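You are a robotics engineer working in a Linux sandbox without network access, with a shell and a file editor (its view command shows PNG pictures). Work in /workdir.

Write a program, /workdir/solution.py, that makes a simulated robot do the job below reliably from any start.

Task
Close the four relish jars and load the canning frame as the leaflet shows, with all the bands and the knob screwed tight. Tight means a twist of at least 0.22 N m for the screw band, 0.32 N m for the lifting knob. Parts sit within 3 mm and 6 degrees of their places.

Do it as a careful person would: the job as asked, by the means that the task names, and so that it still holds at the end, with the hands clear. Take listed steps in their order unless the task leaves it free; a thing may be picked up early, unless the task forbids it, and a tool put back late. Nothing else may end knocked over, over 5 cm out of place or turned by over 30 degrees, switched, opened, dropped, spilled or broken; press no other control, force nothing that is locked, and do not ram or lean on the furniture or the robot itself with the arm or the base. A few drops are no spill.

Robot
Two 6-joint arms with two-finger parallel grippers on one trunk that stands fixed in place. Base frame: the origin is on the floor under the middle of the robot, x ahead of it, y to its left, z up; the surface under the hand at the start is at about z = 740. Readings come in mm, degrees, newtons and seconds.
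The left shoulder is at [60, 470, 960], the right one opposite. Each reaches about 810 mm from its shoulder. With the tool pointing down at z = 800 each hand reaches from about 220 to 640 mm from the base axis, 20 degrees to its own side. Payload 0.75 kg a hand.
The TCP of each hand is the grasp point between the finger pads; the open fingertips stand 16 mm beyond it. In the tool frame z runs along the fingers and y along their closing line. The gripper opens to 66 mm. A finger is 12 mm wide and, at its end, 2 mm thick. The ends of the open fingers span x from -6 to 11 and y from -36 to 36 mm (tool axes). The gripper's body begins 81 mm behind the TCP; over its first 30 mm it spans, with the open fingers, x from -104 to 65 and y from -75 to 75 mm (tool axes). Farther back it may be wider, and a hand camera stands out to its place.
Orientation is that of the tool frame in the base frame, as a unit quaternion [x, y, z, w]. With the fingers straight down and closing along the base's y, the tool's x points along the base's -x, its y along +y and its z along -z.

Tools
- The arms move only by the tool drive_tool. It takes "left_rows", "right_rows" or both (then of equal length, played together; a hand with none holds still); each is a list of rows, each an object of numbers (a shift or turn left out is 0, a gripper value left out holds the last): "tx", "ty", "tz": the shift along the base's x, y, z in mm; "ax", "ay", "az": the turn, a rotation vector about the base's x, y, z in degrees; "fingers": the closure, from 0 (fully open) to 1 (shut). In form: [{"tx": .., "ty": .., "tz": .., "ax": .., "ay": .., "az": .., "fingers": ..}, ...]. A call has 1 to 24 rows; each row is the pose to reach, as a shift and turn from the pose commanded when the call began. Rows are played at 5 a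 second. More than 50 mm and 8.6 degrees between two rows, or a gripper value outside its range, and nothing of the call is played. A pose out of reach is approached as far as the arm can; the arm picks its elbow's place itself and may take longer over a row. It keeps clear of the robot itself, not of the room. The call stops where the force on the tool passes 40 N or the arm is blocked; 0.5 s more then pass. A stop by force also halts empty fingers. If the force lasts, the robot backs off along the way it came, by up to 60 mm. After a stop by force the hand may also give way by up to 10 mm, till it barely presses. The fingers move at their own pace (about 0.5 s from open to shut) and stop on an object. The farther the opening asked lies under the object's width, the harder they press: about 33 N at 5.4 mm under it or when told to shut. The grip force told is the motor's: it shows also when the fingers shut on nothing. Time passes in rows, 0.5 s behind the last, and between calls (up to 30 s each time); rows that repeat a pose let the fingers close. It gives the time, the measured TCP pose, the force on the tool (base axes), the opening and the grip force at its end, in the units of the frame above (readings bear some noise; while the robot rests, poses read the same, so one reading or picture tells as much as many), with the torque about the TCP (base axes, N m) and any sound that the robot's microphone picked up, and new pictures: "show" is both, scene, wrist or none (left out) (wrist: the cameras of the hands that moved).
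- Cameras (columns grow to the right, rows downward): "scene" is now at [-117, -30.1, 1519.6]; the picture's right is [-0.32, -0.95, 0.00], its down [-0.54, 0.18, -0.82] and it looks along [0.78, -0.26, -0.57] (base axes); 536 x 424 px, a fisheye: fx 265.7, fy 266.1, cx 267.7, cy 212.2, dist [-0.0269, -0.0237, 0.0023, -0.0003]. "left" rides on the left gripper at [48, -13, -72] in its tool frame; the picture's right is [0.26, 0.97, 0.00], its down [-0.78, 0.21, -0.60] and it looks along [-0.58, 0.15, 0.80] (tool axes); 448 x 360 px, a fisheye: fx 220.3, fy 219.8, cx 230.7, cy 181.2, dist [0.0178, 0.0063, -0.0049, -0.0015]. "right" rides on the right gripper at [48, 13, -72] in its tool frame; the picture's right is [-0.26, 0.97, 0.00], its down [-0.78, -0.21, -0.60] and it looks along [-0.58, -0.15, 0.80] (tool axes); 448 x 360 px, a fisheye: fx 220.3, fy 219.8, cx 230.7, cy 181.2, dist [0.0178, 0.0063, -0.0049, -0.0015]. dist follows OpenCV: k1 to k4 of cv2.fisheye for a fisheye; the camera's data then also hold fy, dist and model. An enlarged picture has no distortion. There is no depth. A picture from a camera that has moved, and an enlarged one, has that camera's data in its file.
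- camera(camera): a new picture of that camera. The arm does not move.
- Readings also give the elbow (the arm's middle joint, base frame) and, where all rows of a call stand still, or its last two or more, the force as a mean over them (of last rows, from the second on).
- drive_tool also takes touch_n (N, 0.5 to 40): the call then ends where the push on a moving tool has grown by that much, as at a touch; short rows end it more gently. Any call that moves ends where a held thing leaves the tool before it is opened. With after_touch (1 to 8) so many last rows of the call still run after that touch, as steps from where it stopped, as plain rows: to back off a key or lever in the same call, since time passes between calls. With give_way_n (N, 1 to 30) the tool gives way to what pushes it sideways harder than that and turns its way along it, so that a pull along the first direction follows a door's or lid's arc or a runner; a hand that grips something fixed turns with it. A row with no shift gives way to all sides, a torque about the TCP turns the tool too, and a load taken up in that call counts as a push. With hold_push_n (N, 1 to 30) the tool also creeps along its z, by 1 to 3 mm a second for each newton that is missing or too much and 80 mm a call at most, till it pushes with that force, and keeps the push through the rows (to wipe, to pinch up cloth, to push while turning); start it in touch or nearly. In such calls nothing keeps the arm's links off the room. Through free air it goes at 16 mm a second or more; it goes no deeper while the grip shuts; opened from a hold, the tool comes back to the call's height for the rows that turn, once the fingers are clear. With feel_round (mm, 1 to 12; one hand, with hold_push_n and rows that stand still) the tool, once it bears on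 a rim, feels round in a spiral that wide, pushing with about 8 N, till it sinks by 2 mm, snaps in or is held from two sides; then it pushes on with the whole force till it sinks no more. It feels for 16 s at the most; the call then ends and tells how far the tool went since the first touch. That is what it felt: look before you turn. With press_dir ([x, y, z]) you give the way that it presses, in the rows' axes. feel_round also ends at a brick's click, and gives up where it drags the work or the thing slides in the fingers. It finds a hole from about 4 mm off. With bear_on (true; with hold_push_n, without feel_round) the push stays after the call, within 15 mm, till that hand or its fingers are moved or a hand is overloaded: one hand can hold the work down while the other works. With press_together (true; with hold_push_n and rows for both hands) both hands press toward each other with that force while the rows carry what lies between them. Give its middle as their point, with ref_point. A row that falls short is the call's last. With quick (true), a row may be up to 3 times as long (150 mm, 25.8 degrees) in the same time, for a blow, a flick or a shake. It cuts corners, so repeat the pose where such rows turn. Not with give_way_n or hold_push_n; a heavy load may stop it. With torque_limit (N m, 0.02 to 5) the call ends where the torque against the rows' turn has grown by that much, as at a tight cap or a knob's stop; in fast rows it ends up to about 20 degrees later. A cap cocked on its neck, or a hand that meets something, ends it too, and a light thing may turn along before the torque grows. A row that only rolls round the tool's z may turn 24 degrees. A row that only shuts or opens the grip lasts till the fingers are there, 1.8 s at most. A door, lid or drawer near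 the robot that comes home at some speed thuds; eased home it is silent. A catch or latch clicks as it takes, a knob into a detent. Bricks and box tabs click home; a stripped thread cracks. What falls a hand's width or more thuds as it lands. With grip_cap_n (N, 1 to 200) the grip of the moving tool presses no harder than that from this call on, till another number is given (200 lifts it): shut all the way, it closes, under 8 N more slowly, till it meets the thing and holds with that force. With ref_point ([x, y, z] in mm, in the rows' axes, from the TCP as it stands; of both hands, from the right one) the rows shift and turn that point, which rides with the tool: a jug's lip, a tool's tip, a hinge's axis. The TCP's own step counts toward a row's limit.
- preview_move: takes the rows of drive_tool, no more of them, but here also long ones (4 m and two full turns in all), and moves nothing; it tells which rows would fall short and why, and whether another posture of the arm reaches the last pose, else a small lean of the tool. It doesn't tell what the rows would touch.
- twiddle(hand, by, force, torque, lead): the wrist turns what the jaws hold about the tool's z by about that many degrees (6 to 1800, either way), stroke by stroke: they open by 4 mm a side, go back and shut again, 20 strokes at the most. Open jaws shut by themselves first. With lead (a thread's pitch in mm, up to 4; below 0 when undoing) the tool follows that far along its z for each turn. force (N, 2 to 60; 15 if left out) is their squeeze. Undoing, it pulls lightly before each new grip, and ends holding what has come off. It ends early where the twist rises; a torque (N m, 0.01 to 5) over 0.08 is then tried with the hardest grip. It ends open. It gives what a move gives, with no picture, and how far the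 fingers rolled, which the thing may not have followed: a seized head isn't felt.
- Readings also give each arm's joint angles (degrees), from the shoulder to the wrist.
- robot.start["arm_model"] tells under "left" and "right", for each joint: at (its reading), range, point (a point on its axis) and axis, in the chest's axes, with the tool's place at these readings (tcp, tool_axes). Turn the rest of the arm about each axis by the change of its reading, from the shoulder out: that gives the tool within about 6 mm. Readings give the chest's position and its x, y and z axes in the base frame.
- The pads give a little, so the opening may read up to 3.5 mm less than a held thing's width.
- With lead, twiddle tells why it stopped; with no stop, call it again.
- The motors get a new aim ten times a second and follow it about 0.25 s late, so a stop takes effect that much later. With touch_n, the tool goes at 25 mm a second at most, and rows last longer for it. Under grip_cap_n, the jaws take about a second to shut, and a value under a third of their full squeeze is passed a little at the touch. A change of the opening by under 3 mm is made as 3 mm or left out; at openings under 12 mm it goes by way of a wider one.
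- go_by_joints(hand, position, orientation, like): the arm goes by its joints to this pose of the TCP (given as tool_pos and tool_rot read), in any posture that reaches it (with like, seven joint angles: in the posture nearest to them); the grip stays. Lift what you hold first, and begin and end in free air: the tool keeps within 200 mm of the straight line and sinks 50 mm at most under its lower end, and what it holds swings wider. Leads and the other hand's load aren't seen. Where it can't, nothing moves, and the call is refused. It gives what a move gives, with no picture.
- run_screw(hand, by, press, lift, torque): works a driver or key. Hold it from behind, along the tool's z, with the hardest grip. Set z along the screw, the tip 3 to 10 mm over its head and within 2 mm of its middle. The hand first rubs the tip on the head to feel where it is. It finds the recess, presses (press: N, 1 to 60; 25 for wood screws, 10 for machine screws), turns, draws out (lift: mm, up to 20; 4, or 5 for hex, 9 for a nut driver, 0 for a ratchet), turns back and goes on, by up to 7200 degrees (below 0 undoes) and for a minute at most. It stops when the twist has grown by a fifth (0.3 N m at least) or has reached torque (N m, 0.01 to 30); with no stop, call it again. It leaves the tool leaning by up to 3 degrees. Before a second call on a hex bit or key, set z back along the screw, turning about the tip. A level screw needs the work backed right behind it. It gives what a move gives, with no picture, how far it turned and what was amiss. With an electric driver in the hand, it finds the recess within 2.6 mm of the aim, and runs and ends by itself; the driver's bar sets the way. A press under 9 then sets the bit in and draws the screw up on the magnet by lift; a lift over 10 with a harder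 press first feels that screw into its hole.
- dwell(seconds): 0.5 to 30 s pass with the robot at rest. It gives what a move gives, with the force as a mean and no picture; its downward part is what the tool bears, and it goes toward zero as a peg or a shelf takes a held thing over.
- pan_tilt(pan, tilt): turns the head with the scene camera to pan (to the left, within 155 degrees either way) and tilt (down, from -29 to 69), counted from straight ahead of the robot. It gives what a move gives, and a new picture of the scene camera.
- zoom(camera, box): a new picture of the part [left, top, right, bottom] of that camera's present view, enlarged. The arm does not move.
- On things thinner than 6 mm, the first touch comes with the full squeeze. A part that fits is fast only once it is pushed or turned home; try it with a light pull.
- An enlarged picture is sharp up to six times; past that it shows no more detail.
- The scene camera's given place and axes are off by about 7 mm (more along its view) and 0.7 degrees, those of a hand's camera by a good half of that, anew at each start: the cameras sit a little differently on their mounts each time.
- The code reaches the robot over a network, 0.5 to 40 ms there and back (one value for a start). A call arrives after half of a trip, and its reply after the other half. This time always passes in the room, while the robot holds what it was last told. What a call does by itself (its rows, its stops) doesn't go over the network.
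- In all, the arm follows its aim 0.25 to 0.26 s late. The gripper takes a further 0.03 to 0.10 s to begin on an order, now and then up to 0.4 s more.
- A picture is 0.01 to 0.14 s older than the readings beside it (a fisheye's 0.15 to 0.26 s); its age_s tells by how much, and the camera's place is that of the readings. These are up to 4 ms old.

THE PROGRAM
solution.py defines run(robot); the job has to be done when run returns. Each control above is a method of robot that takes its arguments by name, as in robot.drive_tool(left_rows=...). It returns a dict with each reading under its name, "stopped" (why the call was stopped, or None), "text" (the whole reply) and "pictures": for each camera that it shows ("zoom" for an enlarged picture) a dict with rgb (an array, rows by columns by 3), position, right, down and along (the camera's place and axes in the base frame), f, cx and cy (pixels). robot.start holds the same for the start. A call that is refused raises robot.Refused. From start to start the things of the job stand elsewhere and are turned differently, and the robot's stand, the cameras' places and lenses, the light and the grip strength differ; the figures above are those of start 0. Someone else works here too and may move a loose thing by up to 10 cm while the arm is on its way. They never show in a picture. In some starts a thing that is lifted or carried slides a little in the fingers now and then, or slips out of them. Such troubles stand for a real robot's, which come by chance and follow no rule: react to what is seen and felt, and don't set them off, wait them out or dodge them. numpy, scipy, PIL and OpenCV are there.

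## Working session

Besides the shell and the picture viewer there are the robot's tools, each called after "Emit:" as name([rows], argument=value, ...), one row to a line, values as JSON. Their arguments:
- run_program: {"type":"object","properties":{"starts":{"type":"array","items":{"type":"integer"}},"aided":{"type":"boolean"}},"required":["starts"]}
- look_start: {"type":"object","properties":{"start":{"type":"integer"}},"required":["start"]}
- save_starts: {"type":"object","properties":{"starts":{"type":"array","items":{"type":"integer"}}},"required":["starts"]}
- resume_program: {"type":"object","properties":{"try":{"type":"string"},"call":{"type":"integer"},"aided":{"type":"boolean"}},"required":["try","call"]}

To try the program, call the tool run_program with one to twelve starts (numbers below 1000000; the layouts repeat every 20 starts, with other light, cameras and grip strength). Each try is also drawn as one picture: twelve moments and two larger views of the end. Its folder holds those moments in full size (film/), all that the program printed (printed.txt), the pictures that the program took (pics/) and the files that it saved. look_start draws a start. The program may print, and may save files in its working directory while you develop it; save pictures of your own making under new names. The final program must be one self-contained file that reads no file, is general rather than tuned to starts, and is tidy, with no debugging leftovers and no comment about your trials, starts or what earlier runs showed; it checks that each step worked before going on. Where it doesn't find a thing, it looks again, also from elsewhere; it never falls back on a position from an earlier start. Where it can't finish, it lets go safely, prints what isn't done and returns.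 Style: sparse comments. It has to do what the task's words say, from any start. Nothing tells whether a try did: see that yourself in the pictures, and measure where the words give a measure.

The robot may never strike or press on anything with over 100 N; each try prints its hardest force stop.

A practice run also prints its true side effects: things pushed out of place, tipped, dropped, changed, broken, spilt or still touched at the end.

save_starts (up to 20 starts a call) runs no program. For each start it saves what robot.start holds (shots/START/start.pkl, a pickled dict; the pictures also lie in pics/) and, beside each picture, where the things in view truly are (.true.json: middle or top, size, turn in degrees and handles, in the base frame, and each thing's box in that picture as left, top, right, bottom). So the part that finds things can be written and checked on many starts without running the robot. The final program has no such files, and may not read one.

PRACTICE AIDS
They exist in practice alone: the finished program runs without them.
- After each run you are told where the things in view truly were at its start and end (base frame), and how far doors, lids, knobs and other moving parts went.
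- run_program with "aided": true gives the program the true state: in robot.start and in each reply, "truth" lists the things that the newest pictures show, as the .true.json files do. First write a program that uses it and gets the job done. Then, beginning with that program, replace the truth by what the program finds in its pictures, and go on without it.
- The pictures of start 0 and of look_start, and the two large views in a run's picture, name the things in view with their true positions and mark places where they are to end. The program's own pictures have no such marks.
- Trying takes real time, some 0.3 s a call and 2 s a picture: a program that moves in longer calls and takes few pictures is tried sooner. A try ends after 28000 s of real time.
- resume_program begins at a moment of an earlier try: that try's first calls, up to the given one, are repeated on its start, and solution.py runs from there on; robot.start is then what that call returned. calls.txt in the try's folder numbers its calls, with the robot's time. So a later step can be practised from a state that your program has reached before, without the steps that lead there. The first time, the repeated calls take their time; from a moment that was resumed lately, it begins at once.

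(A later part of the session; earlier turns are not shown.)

```bash
cd /workdir && cat dev/devlib.py && cat src/g_job.py
```

```text
import pickle, os, time, base64, traceback, copy
np.set_printoptions(precision=1,suppress=True,linewidth=200)
KIND={'canning frame base':'base','jar spacer plate':'plate','corn relish jar':'jar','sealing ring':'ring','jar lid':'lid','hold-down cross':'cross','screw band':'band','lifting knob':'knob'}
class Spy:
    def __init__(s,r): s.r=r; s.n=0; s.start=r.start; s.Refused=r.Refused; s.last=r.start; s.truth=r.start.get('truth'); s.clock=0
    def __getattr__(s,name):
        f=getattr(s.r,name)
        def g(**k):
            rep=f(**k); s.n+=1; s.last=rep; s.clock=rep.get('clock',s.clock)
            if rep.get('truth'): s.truth=rep['truth']
            if rep.get('stopped') or rep.get('sound'): log('STOP',rep.get('stopped'),rep.get('sound'))
            return rep
        return g
G={'troubles':0,'max':3,'stop':None}
class Halt(Exception): pass
def log(*a):
    with open('log.txt','a') as f: print(f'[{G["spy"].n}]',*[round(x,2) if isinstance(x,float) else x for x in a],file=f)
def tr(kind,at):
    c=[t for t in G['spy'].truth or [] if KIND.get(t['name'])==kind]
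    return min(c,key=lambda t:norm(t['centre'][:2]-at[:2])) if c else None
def err(p):
    t=tr(p.kind,p.at)
    if not t or norm(t['centre'][:2]-p.at[:2])>45+90*(p.kind=='base'): return ''
    return f"err {apply(p.pose,(0,0,p.shape.height/2))-t['centre']} tilt {tilt_of(p.pose):.0f}/{t['tilt']}"+(f" yaw {wrap(yaw_of(p.pose)-t['yaw']-45*(p.kind=='cross'),90):.1f}" if p.kind in SQUARE else '')
def draw(view,outlines,name):
    im=np.clip(view.rgb*110,0,255).astype(np.uint8)[...,::-1].copy()
    im[view.clear==0]=im[view.clear==0]//4*3+np.uint8([30,0,30])
    for o in outlines:
        if not len(o) or o.view is not view: continue
        P,uv,n,g=o.project(); _,_,off,cl=o.measure(4)
        for p,f,c in zip(uv,off,cl):
            cv2.circle(im,(int(p[0]*16),int(p[1]*16)),14,(0,255,0) if abs(f)<1.5 and c>.3 else (255,0,255),-1,cv2.LINE_AA,4)
    cv2.putText(im,f'{G["spy"].n} {name}',(4,14),0,.5,(0,255,255),1)
    os.makedirs('dbg',exist_ok=True); cv2.imwrite(f'dbg/{G["spy"].n:04d}_{name}.jpg',im,[cv2.IMWRITE_JPEG_QUALITY,88])
def note(tag,*a):
    if tag in('measure','grip'):
        part,loose,O,views,share=a
        if len(views)>1 or views[0].q is None: return
        draw(views[0],O,f'{tag}_{part.kind}'); h=views[0].owner.held
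        log(tag,part.kind,f'{share:.2f}',offset(part.pose,loose[part][0])[[0,1,2,5]],err(part),*(['| held',f'{agreement(O,[h]):.2f}',offset(h.pose,loose[h][0])[:3],err(h)] if h in loose and tag!='grip' else []),*([inv(views[0].owner.pose)[:3]@part.pose[:,3]] if tag=='grip' else []))
    elif tag=='checkpoint':
        checkpoint(G['job'],a[0])
        if a[0]==G['stop']: raise Halt()
    elif tag=='trouble':
        log('TROUBLE',a[0],[f'{f.name}' for f in traceback.extract_tb(a[0].__traceback__)][2:]); G['troubles']+=1; print(G['spy'].n,'trouble',a[0])
        if G['troubles']>=G['max']: raise Halt()
    else: log(tag,*a)
def checkpoint(b,tag):
    def plain(o): return {k:v for k,v in o.__dict__.items() if k not in('lens','held','robot','shape','on','bulk')}
    ix=lambda p: b.parts.index(p) if p in b.parts else None
    d=dict(arms=[plain(a) for a in b.arms],held=[ix(a.held) for a in b.arms],head=plain(b.head),job={k:v for k,v in b.__dict__.items() if k not in('robot','left','right','arms','head','parts')},
           parts=[plain(p) for p in b.parts],leaflet=[p.bulk.boxes[-1][:,1] for p in b.of('rails')],on=[ix(p.on) for p in b.parts],n=b.robot.n,lens=[{**o.lens.__dict__,'rgb':None,'clear':None} for o in (b.left,b.right,b.head)])
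    os.makedirs('ck',exist_ok=True); pickle.dump(d,open(f'ck/{tag}.pkl','wb')); log('CHECKPOINT',tag,f'clock {b.robot.clock} real {time.time()-G["t0"]:.0f}'); G['last']=tag
    if tag[:4] in('band','cros','knob','end'): log('JUDGE',judge())
def restore(robot,d):
    b=Job.__new__(Job); b.robot=robot; robot.n=d['n']; b.__dict__.update(d['job'])
    def new(c,x): o=c.__new__(c); o.__dict__.update(x); return o
    b.left,b.right=b.arms=tuple(new(Arm,x) for x in d['arms']); b.head=new(Head,d['head']); b.parts=[new(Part,{**Part(x['kind'],None).__dict__,**x}) for x in d['parts']]
    for e in d.get('leaflet',[]): b.one('rails').bulk=furniture(*e)
    for p,k in zip(b.parts,d['on']): p.on=None if k is None else b.parts[k]
    for o,l in zip((b.left,b.right,b.head),d['lens']): o.robot=robot; o.lens=new(View,l)
    for a,h in zip(b.arms,d['held']): a.held=None if h is None else b.parts[h]
    return b
_call=Arm.call
def traced(s,name,**k):
    rep=_call(s,name,**k); st=[f.name for f in traceback.extract_stack()[:-1]]; st=st[st.index('run')+1:] if 'run' in st else st
    G['pending']=(s,dict(n=s.robot.n,side=s.side,stack=st,clock=rep['clock'],q=s.q,raw=np.array(rep[s.side+'_joint angles'])[s.JOINTS],reading=s.reading,command=s.command,pose=s.pose,at=s.at,force=s.force,moment=s.moment,gap=s.gap,squeeze=s.squeeze,sense=s.sense,held=s.held and s.held.kind,sag=s.sag(s.pose),text=rep['text'].split('\n')[0][:0]+str(rep['stopped'] or rep['text'][-200:]).replace('\n',' ') if rep['stopped'] or 'out of reach' in rep['text'] else ''))
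    return rep
_drive=Arm.drive
def drive(s,*a,**k):
    try: return _drive(s,*a,**k)
    finally:
        if G.get('pending'):
            d=G.pop('pending')[1]; d['qc']=s.q_command
            with open('trace.pkl','ab') as f: pickle.dump(d,f)
            if d['text']: log('TEXT',d['text'])
Arm.call,Arm.drive=traced,drive
BLOB=None
def go(job): job.work()
def run(robot):
    robot=G['spy']=Spy(robot); G['t0']=time.time()
    job=G['job']=restore(robot,pickle.loads(base64.b64decode(BLOB))) if BLOB else Job(robot)
    try:
        if not BLOB:
            job.begin()
            for p in job.parts: log(p.kind,p.at,err(p))
            log('leaflet',job.one('rails').bulk.boxes[-1][:,1]); note('checkpoint','begun')
        go(job)
    except Halt: pass
    except Exception: log(traceback.format_exc()); print(traceback.format_exc()[-300:])
    print('last',G.get('last'),'real',round(time.time()-G['t0'])); checkpoint(job,'end')
def judge():
    T=G['spy'].truth or []; by=lambda k:[t for t in T if KIND.get(t['name'])==k]; c=lambda t:np.array(t['centre'],float); out=[]
    for ref in ('base','plate'):
        if by(ref):
            B=standing(*c(by(ref)[0]),by(ref)[0]['yaw']); rel=[apply(inv(B),c(j)) for j in by('jar')]
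            out.append(f"jars/{ref} "+' '.join(f"{norm(np.abs(r[:2])-41):.1f}" for r in rel if norm(r[:2])<70))
    if by('base'):
        b=by('base')[0]
        for k in ('plate','cross','knob'):
            for t in by(k):
                if norm((c(t)-c(b))[:2])<30: out.append(f"{k} {norm((c(t)-c(b))[:2]):.1f} z{c(t)[2]:.1f} t{t['tilt']} y{wrap(t['yaw']-b['yaw'],90):.0f}")
    for k in ('ring','lid','band'):
        s=[f"{norm((c(t)-c(j))[:2]):.1f}/z{c(t)[2]:.1f}/t{t['tilt']}"+(f"/a{wrap(t['yaw']-j['yaw']):.0f}" if k=='band' else '') for j in by('jar') for t in by(k) if norm((c(t)-c(j))[:2])<20]
        if s: out.append(k+' '+' '.join(s))
    return ' | '.join(out)
import zlib
_vinit=View.__init__
def vinit(s,picture,grey=None): _vinit(s,picture,grey); s.crc=zlib.crc32(np.ascontiguousarray(picture['rgb']).tobytes()); s.grey=grey
View.__init__=vinit
_fit=fit
def fit(views,loose,others=(),spans=(8,6,4,3,2,2)):
    if len(views)==1 and getattr(views[0],'q',None) is not None and all(isinstance(p,Part) and p.kind!='fingers' for p in loose):
        v=views[0]; P=list(loose)+[p for p in others if p not in loose]
        with open('fits.pkl','ab') as f: pickle.dump(dict(n=G['spy'].n,stack=[x.name for x in traceback.extract_stack()[-7:-1]],crc=v.crc,grey=v.grey,pose=v.pose,mask=zlib.compress(v.clear.tobytes()),spans=spans,
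            parts=[(p.kind,p.pose,p.level,P.index(p.on) if p.on in P else None) for p in P],loose=list(loose.values()),held=P.index(v.owner.held) if v.owner.held in P else None,tool=v.owner.pose,gap=v.owner.gap,
            truth=[{k:t[k] for k in('name','centre','yaw','tilt')} for t in G['spy'].truth or [] if t['name'] in KIND]),f)
    return _fit(views,loose,others,spans)


# ---------------------------------------------------------------- the steps of the leaflet

ORDER = ("plate", "jar", "ring", "lid", "band", "cross", "knob")
LEVELS = {"plate": 6, "jar": 6, "ring": 78, "lid": 76, "band": 71.5, "cross": 90.5, "knob": 108.5}
HOLES = PITCH * np.array([(1, 1), (1, -1), (-1, 1), (-1, -1)])
PECKS = [np.zeros(3)] + [r * heading(a) for r, n in ((1, 6), (2, 10)) for a in np.arange(n) * 360 / n]
LOOKOUTS = [((-28, 0, 0), 0), ((-10, 40, 0), 20), ((-10, -40, 0), 20), ((0, 0, 0), 0), ((30, 0, 0), 20)]
STROKE = 160


def across(off):
    """The facings at which the fingers close about along this direction."""
    return [bearing(off) + turn + slant for turn in (90, -90) for slant in (0, 12, -12)]


class Job(Handler):
    def seat(self, kind, on, aside=(0, 0)):
        """Where the underside of a part belongs."""
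        return apply(on.pose, (*aside, 0)) * (1, 1, 0) + (TABLE + LEVELS[kind]) * UP

    def bare_jar(self, kind):
        return next(jar for jar in self.of("jar") if all(p.on is not jar for p in self.of(kind)))

    def candidates(self, kind, near=None):
        """The loose parts of a kind, the nearest to the frame or to this point first."""
        if not self.loose(kind):
            self.search_by_hand(kind)
        if not self.loose(kind):
            raise Trouble(f"a {kind} is missing")
        near = self.one("base").at if near is None else near
        return sorted(self.loose(kind), key=lambda p: norm(p.at - near))

    def place_of(self, part):
        if part.kind == "jar":
            return min((self.seat("jar", part.on, hole) for hole in HOLES), key=lambda seat: norm(seat - part.at))
        return self.seat(part.kind, part.on)

    def attach(self, part, on, above=0.0):
        part.on, part.level = on, TABLE + LEVELS[part.kind] + above
        part.pose = upright(part.pose, part.level)

    def detach(self, part):
        """Counts a part as loose again, so that it is taken and placed anew."""
        part.on, part.level = None, part.at[2]
        raise Trouble(f"the {part.kind} does not sit as it should")

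    def sight_from(self, poses, sight):
        """Looks from one pose after another, till what is sought shows."""
        trouble = Trouble("there is no place to look from")
        for T in poses:
            self.travel(self.left, T)
            try:
                return sight()
            except Trouble as unseen:
                trouble = unseen
        raise trouble

    def bring(self, seat, entry, sight, yaw=None, R=None):
        """Holds the part just over its seat, having seen both from aside and from there."""
        arm = self.left
        free = R is None
        if free:
            poses = placings(arm.grip, seat() + 5 * UP, yaw and yaw())
            _, k = self.best(arm, poses, hand_points(HOLDS[arm.held.kind].opening), slack=.5,
                             carry=Carry(arm.held, arm.grip, arm.pose))
            if k is None:
                raise Trouble(f"the {arm.held.kind} can't be placed as it is held")
            R = poses[k][:3, :3]

        def pose(height):
            turn = yaw_of(frame(R=R) @ arm.grip)
            turn += wrap(yaw() - turn, 90) if yaw else 0
            if free:
                return standing(*seat() + height * UP, turn) @ inv(arm.grip)
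            return frame(seat() + height * UP - R @ arm.grip[:3, 3], R)

        high = max(entry + 28, CRUISE - 15 - seat()[2])
        spots = [arm.drawn_in(frame(R @ aside * (1, 1, 0)) @ pose(high + rise)) for aside, rise in LOOKOUTS]
        spots = [T for T in spots if self.passable(arm, [T], arm.points(), 8)]
        self.sight_from(spots[:3], lambda: sight(14, 5))
        arm.follow(arm.path(arm.pose, pose(high), 15) + arm.path(pose(high), pose(entry + 13), 12))
        with suppress(Trouble):
            sight(0, 1)
        arm.move(pose(entry + 9), 5)
        return apply(pose(0), arm.tip)

    def insert(self, point, entry, spacing, bite=4.0):
        """Lowers the held part till it is in by so much; where it meets a rim, it tries next to it."""
        arm = self.left
        for peck in PECKS:
            aim = point + spacing * peck
            arm.settle(aim + (entry + 6) * UP, .35 * spacing, 4.5, 5)
            arm.lower(aim + (entry - bite - 1) * UP, 2.5, 2.5)
            note("peck", arm.held.kind, spacing * peck[:2], arm.at - point, arm.force)
            if arm.at[2] < point[2] + entry - bite:
                return aim
            arm.move(up(arm.pose, 11), 6)
        raise Trouble(f"the {arm.held.kind} does not go in")

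    def push_home(self, point, within=3.5):
        arm = self.left
        for attempt in range(6):
            arm.lower(point - 5 * UP, 3, 3)
            note("home", arm.held.kind, arm.at - point, arm.force)
            if arm.at[2] < point[2] + within:
                return arm.bear(1)
            arm.bear(7)
            arm.wiggle(3 + attempt)
        raise Trouble(f"the {arm.held.kind} does not go down")

    def leave(self, on, height, above=0.0):
        arm, part = self.left, self.left.held
        self.release(arm)
        self.attach(part, on, above)
        arm.move(up(arm.pose, height), 10)

    def hover(self, point, opening, facings=FACINGS, x=3.0):
        """The easiest upright pose with the fingertips round a point."""
        poses = [frame(point - pointing(f) @ (x, 0, 16), pointing(f)) for f in facings]
        _, k = self.best(self.left, poses, hand_points(opening)[hand_points(opening)[:, 2] < 0])
        if k is None:
            raise Trouble("the frame is out of the left hand's reach")
        return poses[k]

    def compare(self, part, root, spread, radius=None):
        """Measures a part against what bears it, in one picture; tells whether it was seen."""
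        arm, before = self.left, [p.pose for p in self.parts]
        point = part.at + .6 * part.shape.height * UP
        view = arm.hide_fingers(arm.picture(point, radius or 1.5 * part.shape.radius + 10), arm.gap)
        self.shift(part, frame(seek([view], self.stack(part), self.parts, 7)))
        if self.measure([view], root, 2.5, freed=(part, spread)) > .4:
            return True
        for other, pose in zip(self.parts, before):
            other.pose = pose
        return False

    def misfit(self, part, radius=None):
        """How far a part is off its place, and its axis; one that is not there is given up for lost."""
        for attempt in range(2):
            root = part.on if part.on.kind == "jar" else self.one("base")
            if self.compare(part, root, (3, 3, 3, 7, 7, 5), radius):
                off = part.at - self.place_of(part)
                note("sits", part.kind, off, part.pose[:2, 2] * 57.3)
                return off, part.pose[:3, 2]
            self.view_from_above(part, 60 + 60 * attempt)
            self.look_at_frame(self.left, 16)
        self.parts.remove(part)
        raise Trouble(f"the {part.kind} is not on the {part.on.kind}")
< truncated lines 271-304 >
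... in (0, 20, 35) for f in FACINGS[::2] for roll in (0, 180)]
        poses = [frame(apply(plate.pose, (*hole, 21)) - R @ (3, 0, 16), R) for hole in HOLES for R in axes]
        _, k = self.best(arm, poses, points[points[:, 2] < -12], [3 * norm(T[:2, 2]) for T in poses])
        if k is None:
            raise Trouble("the frame is out of the left hand's reach")
        T, middle = poses[k], apply(poses[k], (3, 0, 16))
        way = np.sign(turn) * unit(np.cross(UP, middle - plate.at))
        tips = apply(T, points) - middle
        play = 28.8 - np.max(tips[tips[:, 2] < 10] @ way)
        self.travel(arm, up(T, 24), 0)
        arm.lower(apply(T, arm.tip), 4)
        arm.move(frame((play + abs(turn)) * way) @ T, 2)
        note("swivel", turn, play, (arm.at - apply(T, arm.tip)) @ way, arm.force)
        arm.move(T, 10)
        arm.move(up(T, 105), 15, fingers=0)

    def check_plate(self, plate):
        """A plate whose legs stand on the rim is turned till they drop in."""
        for attempt in range(5):
            off, _ = self.misfit(plate)
            turn = -self.askew(plate)
            note("plate yaw", -turn)
            if norm(off[:2]) > 3.5 or tilt_of(plate.pose) > 5 or abs(turn) > 7.5:
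                break
            if off[2] < 4.5 and abs(turn) < 3:
                return self.attach(plate, plate.on)
            self.attach(plate, plate.on, 9.5)
            if attempt or not self.drag(25):
                self.swivel(plate, turn + np.copysign(3 + attempt, turn))
        self.detach(plate)

    def place_jar(self):
        arm, plate = self.left, self.one("plate")
        self.drag(40)
        holes = [h for h in HOLES if all(norm(jar.at - self.seat("jar", plate, h)) > 20 for jar in self.of("jar"))]
        hole = min(holes, key=lambda h: norm(self.seat("jar", plate, h) - arm.shoulder))
        jars = self.candidates("jar", np.array([self.top[0, 0] + 150, plate.at[1] + 100, TABLE]))
        seat = lambda: self.seat("jar", plate, hole)
        self.fetch(jars, seat(), None, 0 if norm((seat() - arm.shoulder)[:2]) < 570 else 35)
        point = self.bring(seat, 24, self.sight_frame)
        self.push_home(self.insert(point, 24, 2.0, 7))
        self.leave(plate, 60)

    def check_jar(self, jar):
        self.confirm(jar, 5, 6, 6, 75)

    def place_ring(self):
        """Hooks the ring's far side over the jar's lip and lets the near side down."""
        while self.drag(12):
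            pass
        arm, jar = self.left, self.bare_jar("ring")
        seat = lambda: self.seat("ring", jar)
        self.fetch(self.candidates("ring"), seat() + 10 * UP)
        side = np.sign(arm.grip[1, 3])
        level = frame(arm.grip[:3, 3], pointing(0))
        poses = [T @ frame(R=rot((10 * side, 0, 0))) for T in placings(level, seat() + 15 * UP)]
        _, k = self.best(arm, poses, hand_points(14))
        if k is None:
            raise Trouble("the frame is out of the left hand's reach")
        R = poses[k][:3, :3]
        far = side * unit(R[:, 1] * (1, 1, 0))
        point = self.bring(lambda: seat() + 2 * far + 3.3 * UP, 6, self.sight_jar(jar), R=R)
        arm.settle(point + 12 * UP, .4, 4)
        arm.lower(point, 2, 2.5)
        note("ring down", arm.at - point, arm.force)
        arm.nudge(arm.steps_for(0, point - 3.5 * far - arm.at), 2)
        ring = arm.held
        self.release(arm, 14)
        self.attach(ring, jar)
        ring.pose = frame(seat())
        arm.move(up(arm.pose, 25), 8)

    def view_from_above(self, part, height=30):
        T = self.hover(part.at + (part.shape.height + height) * UP, 60)
        self.move_near(frame(-20 * T[:3, 0]) @ T, 66)

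    def move_near(self, T, opening):
        """Goes to a pose over the frame; directly if that is close by and clear."""
        arm = self.left
        path = arm.path(arm.pose, T, 12)
        if not arm.parked and norm(T[:3, 3] - arm.pose[:3, 3]) < 70 and arm.passes(path) and all(
                clearance(apply(X, hand_points(w)), self.parts, 4) > 3 for X in path for w in (round(arm.gap), opening)):
            arm.follow(path, fingers=1 - opening / 66)
        else:
            self.travel(arm, T, opening)

    def touch(self, point, opening, facings=FACINGS, x=3.0, stay=False):
        """Sets the fingertips down on something at about this point; tells how much higher that is."""
        arm = self.left
        self.move_near(up(self.hover(point, opening, facings, x), 16), opening)
        point = point - x * arm.pose[:3, 0]
        arm.settle(point + 14 * UP, .5, 4)
        arm.lower(point - 5 * UP, 2, 2.2)
        note("touch", arm.at - point, arm.force)
        height = arm.at[2] - point[2]
        if not stay:
            arm.move(up(arm.pose, 20), 8)
        return height

    def pinch(self, point, off, wide, narrow):
        """Closes the fingers evenly round a point, along the line on which something lies off it."""
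        arm = self.left
        self.move_near(up(self.hover(point, wide, across(off)), 22), wide)
        point = point - 3 * arm.pose[:3, 0]
        arm.settle(point + 18 * UP, .4, 4)
        if arm.lower(point, 2.5, 2.2) or arm.at[2] < point[2] + 2:
            arm.settle(point, .4, 4, 3)
            arm.set_fingers(narrow, 4)
            note("pinch", arm.at - point, arm.gap)
            arm.set_fingers(wide)
        arm.move(up(arm.pose, 24), 8)

    def check_ring(self, ring):
        jar = ring.on
        for _ in range(6):
            self.view_from_above(ring)
            off, axis = self.misfit(ring)
            if norm(off[:2]) < 1.0 and off[2] < 1.3 and norm(axis[:2]) < .04:
                return self.attach(ring, jar)
            if norm(off[:2]) > 9:
                break
            if norm(off[:2]) > 1.0:
                self.pinch(jar.at + 69 * UP, off, 60, 44)
            else:
                self.touch(jar.at + 76 * UP, 42, across(axis))
        self.detach(ring)

    def place_lid(self):
        arm, jar = self.left, self.bare_jar("lid")
        seat = lambda: self.seat("lid", jar)
        self.fetch(self.candidates("lid"), seat() + 4 * UP, None, 25)
        point = self.bring(seat, 6, self.sight_jar(jar))
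        arm.settle(point + 10 * UP, .35, 2.5)
        arm.lower(point, 2.5, 2.5)
        note("lid down", arm.at - point, arm.force)
        arm.bear(1)
        self.leave(jar, 20)

    def check_lid(self, lid):
        jar = lid.on
        for _ in range(4):
            self.view_from_above(lid)
            off, _ = self.misfit(lid)
            if norm(off[:2]) > 7:
                break
            if norm(off[:2]) > 2:
                self.pinch(self.place_of(lid) + 8 * UP, off, 62, 45)
            elif self.touch(self.place_of(lid) + 12 * UP, 24) < 1.8:
                return self.attach(lid, jar)
        self.detach(lid)

    def grip_to_turn(self, part):
        """Takes a band or the knob where it sits, with the wrist wound back."""
        arm, hold = self.left, HOLDS[part.kind]
        T = Grasp(bearing(part.at - arm.shoulder), 0, -STROKE).pose(part)
        self.move_near(up(T, 26), hold.opening - 3)
        (self.sight_jar(part.on) if part.kind == "band" else self.sight_post)(4, 2)
        point = apply(Grasp(0).pose(part), arm.tip) * (1, 1, 0) + (part.level + hold.height + hold.depth - 16) * UP
        arm.settle(point + 22 * UP, .5, 5)
        arm.lower(point, 3, 3)
        arm.set_fingers(0, 4)
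        note("regrip", part.kind, arm.at - point, arm.gap, part.at[2] - part.level)
        if abs(arm.gap - hold.gap) > 2.6:
            raise Trouble(f"the fingers missed the {part.kind}")

    def turn(self, part, press, limit, steps):
        """Turns what the fingers hold as far as the wrist goes, or till the twist passes a limit."""
        arm = self.left
        arm.bear(press)
        top = arm.at[2]
        for _ in range(steps):
            arm.load(press * UP, .6, 2 * STROKE / steps)
            note("turn", part.kind, arm.at - part.at, arm.force, arm.twist)
            if arm.twist > limit:
                break
        part.level = max(part.level - max(0.0, top - arm.at[2]), TABLE + LEVELS[part.kind])

    def let_go(self, part):
        arm = self.left
        arm.bear(0)
        arm.set_fingers(HOLDS[part.kind].opening - 3)
        part.pose = upright(part.pose, part.level)
        arm.move(up(arm.pose, 24), 8)

    def place_band(self):
        arm, jar = self.left, self.bare_jar("band")
        seat = lambda: self.seat("band", jar)
        self.fetch(self.candidates("band"), seat() + 6 * UP, None, 25)
        point = self.insert(self.bring(seat, 16.5, self.sight_jar(jar)), 16.5, 1.4)
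        for radius in 3, 4, 5:
            arm.lower(point, 2.5, 2.5)
            note("band down", arm.at - point, arm.force)
            if arm.at[2] < point[2] + 6.5:
                break
            arm.bear(7)
            arm.wiggle(radius)
        arm.bear(1)
        self.leave(jar, 24, np.clip(arm.at[2] - point[2], 5, 12))

    def twist_band(self, band, side):
        """Turns the band by the fingertips on its top, pressing the jar down and against its hole so that it holds."""
        arm, twists = self.left, [0.0] * 3
        try:
            for k in range(20):
                x, y = arm.pose[:3, :2].T
                arm.load(31.5 * UP + (k > 1) * (7 * side * y + x * np.clip(arm.force @ x, -5, 5)), .6, 3.5 * (k > 3), .5)
                lever = (band.at - arm.at) / 1e3
                twists.append(arm.twist - max(0, np.cross(lever, arm.force)[2]))
                note("twist", lever * 1e3, arm.force, twists[-1])
                if np.mean(twists[-3:]) > .32 or norm(lever[:2]) > .008:
                    break
        except Trouble:
            arm.relax()
        arm.bear(1)
        arm.move(up(arm.pose, 20), 8)
        return max(np.convolve(twists, np.ones(3) / 3))

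    def centre_jar(self, band):
        jar = band.on
        for _ in range(3):
            self.view_from_above(band)
            self.compare(jar, jar.on.on, (3, 3, .02, .02, .02, .1), 85)
            off = jar.at - self.place_of(jar)
            note("centre", off, judge())
            if norm(off[:2]) < 1.2:
                return
            self.pinch(band.at - off * (1, 1, 0) + 7 * UP, off, 64, 48)
            self.shift(jar, frame(-off * (1, 1, 0)))

    def check_band(self, band):
        arm, jar, best = self.left, band.on, 0.0
        for attempt in range(8):
            for _ in range(0 if best > .15 else 2 if band.level > TABLE + LEVELS["band"] + 3 else 1):
                self.grip_to_turn(band)
                self.turn(band, 12, .2, 4)
                self.let_go(band)
            self.view_from_above(band)
            self.sight_jar(jar)(4, 2)
            height = self.touch(self.place_of(band) + 19 * UP, 45, [bearing(band.at - arm.shoulder) + 20], 1.5, True)
            self.attach(band, jar, max(0.0, height))
            if height > 2.5:
                arm.move(up(arm.pose, 20), 8)
                continue
            best = max(best, self.twist_band(band, (-1) ** attempt))
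            note("tight", best)
            if best > max(.26, .3 - .01 * attempt):
                self.attach(band, jar)
                return self.centre_jar(band)
        raise Trouble("a band does not get tight")

    def place_cross(self):
        base = self.one("base")
        seat, yaw = lambda: self.seat("cross", base), lambda: yaw_of(base.pose) + 45
        self.fetch(self.candidates("cross"), seat(), yaw(), 10)
        point = self.bring(seat, 27.5, self.sight_post, yaw)
        self.push_home(self.insert(point, 27.5, 2.8, 8))
        self.leave(base, 50)

    def check_cross(self, cross):
        self.confirm(cross, 3, 4, 5)
        note("cross yaw", self.askew(cross))
        if abs(self.askew(cross)) > 3.5:
            self.detach(cross)

    def place_knob(self):
        """Starts the knob on its thread, and lets go only once it holds against a light pull."""
        arm, base = self.left, self.one("base")
        seat = lambda: self.seat("knob", base)
        knob = self.fetch(self.candidates("knob"), seat() + 10 * UP)
        for peck in PECKS[:7]:
            point = self.bring(seat, 9.5, self.sight_post, R=pointing(bearing(base.at - arm.shoulder), 0, -STROKE))
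            arm.settle(point + 1.3 * peck + 14 * UP, .3, 2.5)
            note("checkpoint", "knob")
            arm.lower(point + 1.3 * peck, 2, 2.5)
            note("knob down", arm.at - point, arm.force)
            self.turn(knob, 6, .4, 4)
            if arm.held_down():
                arm.bear(0)
                self.leave(base, 24, 4)
                knob.pose = frame(seat() + 4 * UP)
                return
        raise Trouble("the knob does not take the thread")

    def check_knob(self, knob):
        arm = self.left
        for _ in range(12):
            self.grip_to_turn(knob)
            self.turn(knob, 12, .4, 8)
            twist = arm.twist
            if twist > .4:
                arm.load(12 * UP, .6, 8)
                twist = arm.twist
            note("tight", twist, knob.level - TABLE)
            self.let_go(knob)
            if twist > .4:
                return
        raise Trouble("the knob does not get tight")

    def recover(self):
        """Frees the hands, and looks at the table afresh."""
        for arm in self.arms:
            if not arm.parked:
                arm.relax()
                if arm.held and abs(arm.gap - HOLDS[arm.held.kind].gap) < 2.6:
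                    self.set_down(arm)
                elif arm.squeeze > 5:
                    arm.held = None
                    arm.set_fingers(min(66, arm.gap + 12))
                arm.held = None
        self.survey()

    def begin(self):
        for arm in self.arms:
            self.park(arm)
        self.head.face_table(50)
        tiles = self.survey(("jar", "band", "knob", "ring", "lid"))
        self.calibrate(tiles)
        self.take_stock(tiles)
        self.calibrate(tiles + self.look_round(self.right) + self.look_round(self.left))
        self.survey()
        for arm in self.arms:
            self.feel_table(arm)

    def advance(self, kind):
        part = next((p for p in self.of(kind) if p.on and not p.done), None)
        if part is None:
            getattr(self, f"place_{kind}")()
        else:
            getattr(self, f"check_{kind}")(part)
            part.done = True
            note("checkpoint", kind + str(sum(p.done for p in self.of(kind))))

    def work(self):
        for kind in ORDER:
            setbacks, upset = 0, False
            while sum(p.done for p in self.of(kind)) < self.COUNTS[kind]:
                try:
                    if upset:
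                        self.recover()
                    upset = False
                    self.advance(kind)
                except Trouble as trouble:
                    note("trouble", trouble)
                    setbacks, upset = setbacks + 1, True
                    if setbacks > 8:
                        raise
        self.survey()
```

```bash
cd /workdir && cat src/f_handle.py
```

```text
# ---------------------------------------------------------------- taking, carrying and setting down

class Hold(NamedTuple):
    height: float
    depth: float
    opening: float
    gap: float


# Where the pads meet a part, how far along the fingers that is, and the opening before and after.
HOLDS = {"base": Hold(102, 10, 34, 7), "plate": Hold(39, 11, 40, 19), "jar": Hold(49, 11, 66, 55),
         "ring": Hold(2, 14.5, 22, 3.5), "lid": Hold(10, 13, 58, 45.5), "band": Hold(12, 10, 65, 52),
         "cross": Hold(12, 10, 42, 23), "knob": Hold(16, 11, 50, 35)}
FACINGS = np.arange(-180, 180, 15)
LEANS = (0, 10, 15, 20, 25, 30, 35, 40, 45, 50)
CRUISE = TABLE + 148


class Grasp(NamedTuple):
    facing: float
    lean: float = 0.0
    roll: float = 0.0
    side: float = 0.0

    def pose(self, part):
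        """Rings are taken by their wall, on this side; parts that get screwed, on the wrist's axis."""
        hold, R = HOLDS[part.kind], pointing(self.facing, self.lean, self.roll)
        point, x = apply(part.pose, (0, 0, hold.height)), 3.0
        if part.kind == "ring":
            point = point + 21.6 * self.side * unit(np.cross(part.pose[:3, 2], R[:, 0] * (1, 1, 0)))
            x -= np.clip(18 * R[2, 0], -5, 5)
        elif part.kind in ("band", "knob") and not self.lean:
            x = 0.0
        return frame(point - R @ (x, 0, hold.depth), R)


def grasps(part, lean):
    """The ways to take a part at a lean, in sets that hold it alike."""
    sets = [[Grasp(facing, lean, roll, side) for facing in FACINGS]
            for roll in ((0, 180) if lean else (0,)) for side in ((1, -1) if part.kind == "ring" else (0,))]
    return [[g] for alike in sets for g in alike] if part.kind in ("plate", "cross") else sets


class Carry(NamedTuple):
    """A part, how it lies in the hand, and the tool's pose from which it is carried."""
    part: Part
    grip: np.ndarray
    origin: np.ndarray

    @property
    def points(self):
        return np.vstack([hand_points(HOLDS[self.part.kind].opening), apply(self.grip, self.part.bulk.points)])


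def placings(grip, point, yaw=None):
    """The tool's poses with the held part standing at a point."""
    return [standing(*point, turn) @ inv(grip) for turn in (FACINGS if yaw is None else yaw + np.arange(0, 360, 90))]


class Handler(Bench):
    def room(self, T, points, enough=10.0):
        """How clear of everything these points on the tool stay on their way down to a pose."""
        P, others = apply(T, points), [p for p in self.parts if all(p is not arm.held for arm in self.arms)]
        if P[:, 2].min() < TABLE - 2:
            return min(0.0, P[:, 2].min() - TABLE + 3)
        return min(clearance(P + height * UP, others, enough) for height in (0, 12, 35))

    def aloft(self, arm, T, points):
        """The pose over this one at which the points pass over everything on the table."""
        return arm.drawn_in(up(T, max(0, CRUISE - apply(T, points)[:, 2].min())))

    def route(self, arm, origin, T, points, load=None):
        """A way across the table from over one pose to over another; a jar stays level on it."""
        start, end = self.aloft(arm, origin, points), self.aloft(arm, T, points)
        middle = (start[:3, 3] + end[:3, 3]) / 2
        routes = [[], [up(start, 70), up(end, 70)]]
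        routes += [[frame(middle + (-back, 0, rise), X[:3, :3])] for back in (0, 70) for rise in (0, 70)
                   for X in (start, end)]
        for stops in routes + [[self.ready(arm)]] * (load is None or load.kind != "jar"):
            stops = [start, *stops, end]
            way = [X for a, b in zip(stops, stops[1:]) for X in arm.path(a, b, 25 if load else 40)]
            if self.passable(arm, way, points):
                return way
        return None

    def best(self, arm, poses, points, extra=0.0, slack=0.0, carry=None):
        """The cost and the index of the pose that is easiest to reach and has room."""
        costs = np.array([arm.strain(T, slack) for T in poses]) + extra
        if carry:
            costs += [norm(offset(T, carry.origin)[3:]) / 500 for T in poses]
        best = np.inf, None
        for k in np.argsort(costs):
            T = poses[k]
            if costs[k] >= best[0]:
                break
            if self.passable(arm, [arm.drawn_in(up(T, 60)), self.aloft(arm, T, points)], points, 8):
                room = self.room(T, points)
                if room > 1.5 and costs[k] + 10 / room - 1 < best[0] and (
                        not carry or self.route(arm, carry.origin, T, carry.points, carry.part)):
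                    best = costs[k] + 10 / room - 1, k
        return best

    def free_spots(self, part, steepest):
        """Places from which the left hand gets on better with a part, each with its cost, the cheapest first."""
        low, high = self.top
        spots = lattice((*low + 60, TABLE), (*high - 60, TABLE), 18)
        reach = np.linalg.norm((spots - self.left.shoulder)[:, :2], axis=1)
        lean = np.maximum(reach - 558, 0) / 4
        costs = np.linalg.norm(spots - part.at, axis=1) / 150 + (lean / 15) ** 2 + 4 * (lean > steepest)
        costs[(reach < 330) | (reach > np.clip(norm((part.at - self.left.shoulder)[:2]) - 30, 558, 650))] = np.inf
        disc = np.vstack([circle(r, z, n=r)[0] for r in (8, 20, 32, 44) for z in (5, 20)])
        others, found = [p for p in self.parts if p is not part], []
        for k in np.argsort(costs)[:np.isfinite(costs).sum()]:
            if all(norm(spots[k] - other) > 24 for _, other in found) and clearance(disc + spots[k], others, 3) > 2:
                found.append((costs[k], spots[k]))
        return found

    def staging(self, arm, carry, spots):
        """The cost and the tool's pose for setting a part down on one of the spots."""
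        part, grip, _ = carry
        parts, self.parts = self.parts, [p for p in self.parts if p is not part]
        low, high = self.top
        on_top = lambda P: np.all((P[:, :2] > low + 10) & (P[:, :2] < high - 10))
        best = np.inf, None
        for price, spot in spots:
            if price < best[0] and norm((spot - arm.shoulder)[:2]) < 590 + 200 * norm(grip[2, :2]):
                poses = [T for T in placings(grip, spot) if on_top(apply(T @ grip, part.bulk.points))]
                cost, k = self.best(arm, poses, carry.points, carry=carry)
                if cost + price < best[0]:
                    best = cost + price, poses[k]
        self.parts = parts
        return best

    def plan(self, part, arms, steepest, then):
        """The cheapest arm and grasp, where then(arm, carry) prices what is to follow."""
        points, best = hand_points(HOLDS[part.kind].opening), (np.inf, None, None)
        for lean in (lean for lean in LEANS if lean <= steepest):
            price = (lean / 15) ** 2
            for arm in arms:
                for alike in grasps(part, lean) if price < best[0] else ():
                    cost, k = self.best(arm, [g.pose(part) for g in alike], points)
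                    if cost + price < best[0]:
                        T = alike[k].pose(part)
                        cost += price + then(arm, Carry(part, inv(T) @ upright(part.pose, part.at[2]), T))
                        if cost < best[0]:
                            best = cost, arm, alike[k]
        return best[1:]

    def travel(self, arm, T, opening=None):
        """Goes up, across and down to a pose."""
        self.use(arm)
        points = arm.points(max(arm.gap, opening or 0))
        way = self.route(arm, arm.pose, T, points, arm.held)
        if not way:
            raise Trouble(f"the {arm.side} arm has no way there")
        way += arm.path(way[-1], T, 22)
        rise = self.aloft(arm, arm.pose, points)[2, 3] - arm.pose[2, 3]
        if rise > 2:
            way = arm.path(arm.pose, up(arm.pose, rise), 18) + way
        arm.follow(way, fingers=None if opening is None else 1 - opening / 66)

    def retire(self, arm):
        if not arm.parked:
            self.travel(arm, self.ready(arm))

    def park(self, arm):
        if self.parts and not arm.parked and norm(arm.pose[:3, 3] - self.ready(arm)[:3, 3]) > 30:
            self.retire(arm)
        super().park(arm)

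    def feel_table(self, arm):
        """Touches the table on a free spot, to learn how far the fingertips reach beyond the camera."""
        low, high = self.top
        spots = lattice((*low + 30, TABLE), (*high - 30, TABLE), 15)
        spots = spots[np.argsort(np.abs(np.linalg.norm((spots - arm.shoulder)[:, :2], axis=1) - 460))]
        for spot in spots[:400]:
            T = frame(spot + 16 * UP, pointing(bearing(spot - arm.shoulder)))
            if self.room(up(T, 2), hand_points(20), 25) > 18 and self.best(arm, [up(T, 2)], hand_points(20))[1] == 0:
                self.travel(arm, up(T, 18), 20)
                if not arm.lower(spot - 7 * UP, 2, 2.2) and arm.at[2] < TABLE + 6:
                    note("table", arm.side, arm.at - spot, arm.force)
                    arm.errors[[8, 11]] -= arm.at[2] - TABLE
                    arm.pose = arm.true_pose(arm.q, arm.errors)
                return

    def close_on(self, arm, part, grasp, sight):
        """Brings the fingers round a part, guided by two looks, and shuts them."""
        hold = HOLDS[part.kind]
        self.travel(arm, up(grasp.pose(part), 62), hold.opening)
        sight(16)
        arm.move(up(grasp.pose(part), 22), 12)
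        sight(0)
        if self.room(grasp.pose(part), hand_points(hold.opening)) < -1.5:
            raise Trouble(f"there is no room for the fingers at the {part.kind}")
        point = apply(grasp.pose(part), arm.tip)
        arm.settle(point + 22 * UP, 1.0, 6)
        arm.lower(point, 3, 3)
        note("at grasp", part.kind, grasp, arm.at - point, arm.force)
        if arm.at[2] > point[2] + 3:
            raise Trouble(f"the fingers met something above the {part.kind}")
        grip = inv(arm.pose) @ part.pose
        arm.set_fingers(0, 4)
        if abs(arm.gap - hold.gap) > 2.6:
            arm.set_fingers(hold.opening)
            raise Trouble(f"the fingers missed the {part.kind}")
        grip[1, 3] -= apply(grip, (0, 0, hold.height))[1] - 21.6 * np.sign(grip[1, 3]) * (part.kind == "ring")
        return grip

    def take(self, arm, part, grasp):
        arm.grip = self.close_on(arm, part, grasp, lambda half: self.look(arm, part, half, 3 + half / 4))
        arm.held, part.on, part.level = part, None, TABLE
        arm.move(up(arm.pose, 28), 8)
        self.check_grip(arm)

    def release(self, arm, opening=None):
        part = arm.held
        part.pose = arm.pose @ arm.grip
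        arm.set_fingers(opening or HOLDS[part.kind].opening)
        arm.held = None

    def set_down(self, arm, steepest=0):
        """Stands the held part on a free spot."""
        part, grip = arm.held, arm.grip
        part.pose = arm.pose @ grip
        if part.kind == "ring":
            grip = inv(arm.pose) @ upright(part.pose, apply(part.pose, BULKS["ring"].points)[:, 2].min())
        _, T = self.staging(arm, Carry(part, grip, arm.pose), self.free_spots(part, steepest))
        if T is None:
            raise Trouble(f"there is no free spot for the {part.kind}")
        self.travel(arm, up(T, 16))
        point = apply(T, arm.tip)
        arm.lower(point - 7 * UP, 3, 2.5)
        note("set down", part.kind, arm.at - point, arm.force)
        if arm.at[2] > point[2] + 8:
            raise Trouble("something lies on the free spot")
        arm.bear(1)
        self.release(arm)
        part.pose = upright(part.pose, TABLE)
        arm.move(up(arm.pose, 30), 10)

    def fetch(self, parts, seat, yaw=None, steepest=0, entry=0):
        """Gets one of the parts into the left hand so that it can be placed; if need be by way of free spots."""

        def placing(arm, carry):
            poses = placings(carry.grip, seat, yaw)
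            too_high = [np.inf if arm.strain(up(T, entry), .2) == np.inf else 0 for T in poses]
            return self.best(arm, poses, hand_points(HOLDS[carry.part.kind].opening), too_high, carry=carry)[0]

        for _ in range(4):
            for part in parts:
                arm, grasp = self.plan(part, [self.left], steepest, placing)
                direct = arm is not None
                if not direct:
                    spots = self.free_spots(part, steepest)
                    arm, grasp = self.plan(part, self.arms, 50, lambda arm, carry: self.staging(arm, carry, spots)[0])
                if arm:
                    break
            else:
                raise Trouble(f"the {part.kind} is out of reach")
            note("fetch", part.kind, part.at, arm.side, direct, grasp)
            self.take(arm, part, grasp)
            if direct and tilt_of(part.pose) < 5:
                return part
            self.set_down(arm, steepest)
            parts = [part]
        raise Trouble(f"the {part.kind} could not be taken level")

    def drag_plan(self, gain):
        """Arm, grasp and the shifts by which the frame gets nearer to where the left hand works best."""
        base = self.one("base")
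        others = [p for p in self.parts if p not in self.stack(base)]
        outline = apply(base.pose, np.vstack([P for z in (4, 12) for P, _ in square(86, z)]))
        sweep = circle(192, TABLE + 175)[0]
        low, high = self.top
        rings = [] if self.loose("jar") else self.loose("ring")

        def cost(spot):
            reach = norm((spot - self.left.shoulder)[:2])
            cramped = max(0, -clearance(sweep + spot * (1, 1, 0), self.of("rails"), 1))
            crowded = sum(max(0, 150 - np.abs((p.at - spot) @ base.pose[:3, :2]).max()) for p in rings)
            return max(0, reach - 475) + 3 * max(0, 430 - reach) + cramped + crowded + .15 * max(0, 330 - spot[1])

        def leg(a, b):
            return [a + (b - a) * t for t in np.linspace(1, 0, int(norm(b - a) / 12) + 2)]

        shifts = square_grid(270, 10)
        corners = outline[:, :2].min(0), outline[:, :2].max(0)
        shifts = shifts[np.all((corners[0] + shifts[:, :2] > low + 15) & (corners[1] + shifts[:, :2] < high - 15), 1)]
        costs = np.array([cost(base.at + s) + .05 * norm(s) for s in shifts])
        margin = min(9, clearance(outline, others, 10) - 1)
        points = hand_points(HOLDS["base"].opening)
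        for k in np.argsort(costs):
            if costs[k] > cost(base.at) - gain:
                break
            if clearance(outline + shifts[k], others, 13) < 12:
                continue
            for via in np.array([(0, 0, 0), (30, 0, 0), (60, 0, 0), (60, 60, 0)]):
                way = leg(via, shifts[k]) + leg(0 * via, via)
                if all(clearance(outline + s, others, 13) > margin for s in way):
                    break
            else:
                continue
            for lean in LEANS + (55,):
                for arm in self.arms:
                    alike = [g for each in grasps(base, lean) for g in each]
                    poses = [g.pose(base) for g in alike]
                    extra = [max(arm.strain(frame(s) @ T) for s in (shifts[k], (via + shifts[k]) / 2, via)) for T in poses]
                    _, n = self.best(arm, poses, points, extra)
                    if n is not None and all(clearance(apply(frame(s) @ poses[n], points), others, 6) > 5 for s in way):
                        return arm, alike[n], [via, shifts[k]][not via.any():]
        return None

    def look_at_frame(self, arm, half, aside=None):
        base = self.one("base")
        self.look(arm, base, half, aside or 3 + half / 4, base.at + 60 * UP, 130)

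    def drag(self, gain=35):
        """Slides the frame by its post."""
        plan, base = self.drag_plan(gain), self.one("base")
        if plan is None:
            return False
        arm, grasp, shifts = plan
        note("drag", base.at, shifts[-1], arm.side, grasp, shifts)
        origin = base.at
        self.close_on(arm, base, grasp, lambda half: self.look_at_frame(arm, half))
        start, held = arm.at, frame((origin - base.at) * (1, 1, 0)) @ arm.pose
        try:
            for shift in shifts:
                arm.move(frame(shift) @ held, 5)
                note("dragged", arm.at - apply(frame(shift) @ held, arm.tip), arm.force)
                arm.settle(apply(frame(shift) @ held, arm.tip), 4, 6, 4)
                note("dragged", arm.at - apply(frame(shift) @ held, arm.tip), arm.force)
        finally:
            self.shift(base, frame((arm.at - start) * (1, 1, 0)))
        arm.relax()
        arm.set_fingers(HOLDS["base"].opening)
        arm.move(up(arm.pose, 50), 15)
        self.look_at_frame(arm, 16)
        return True
```

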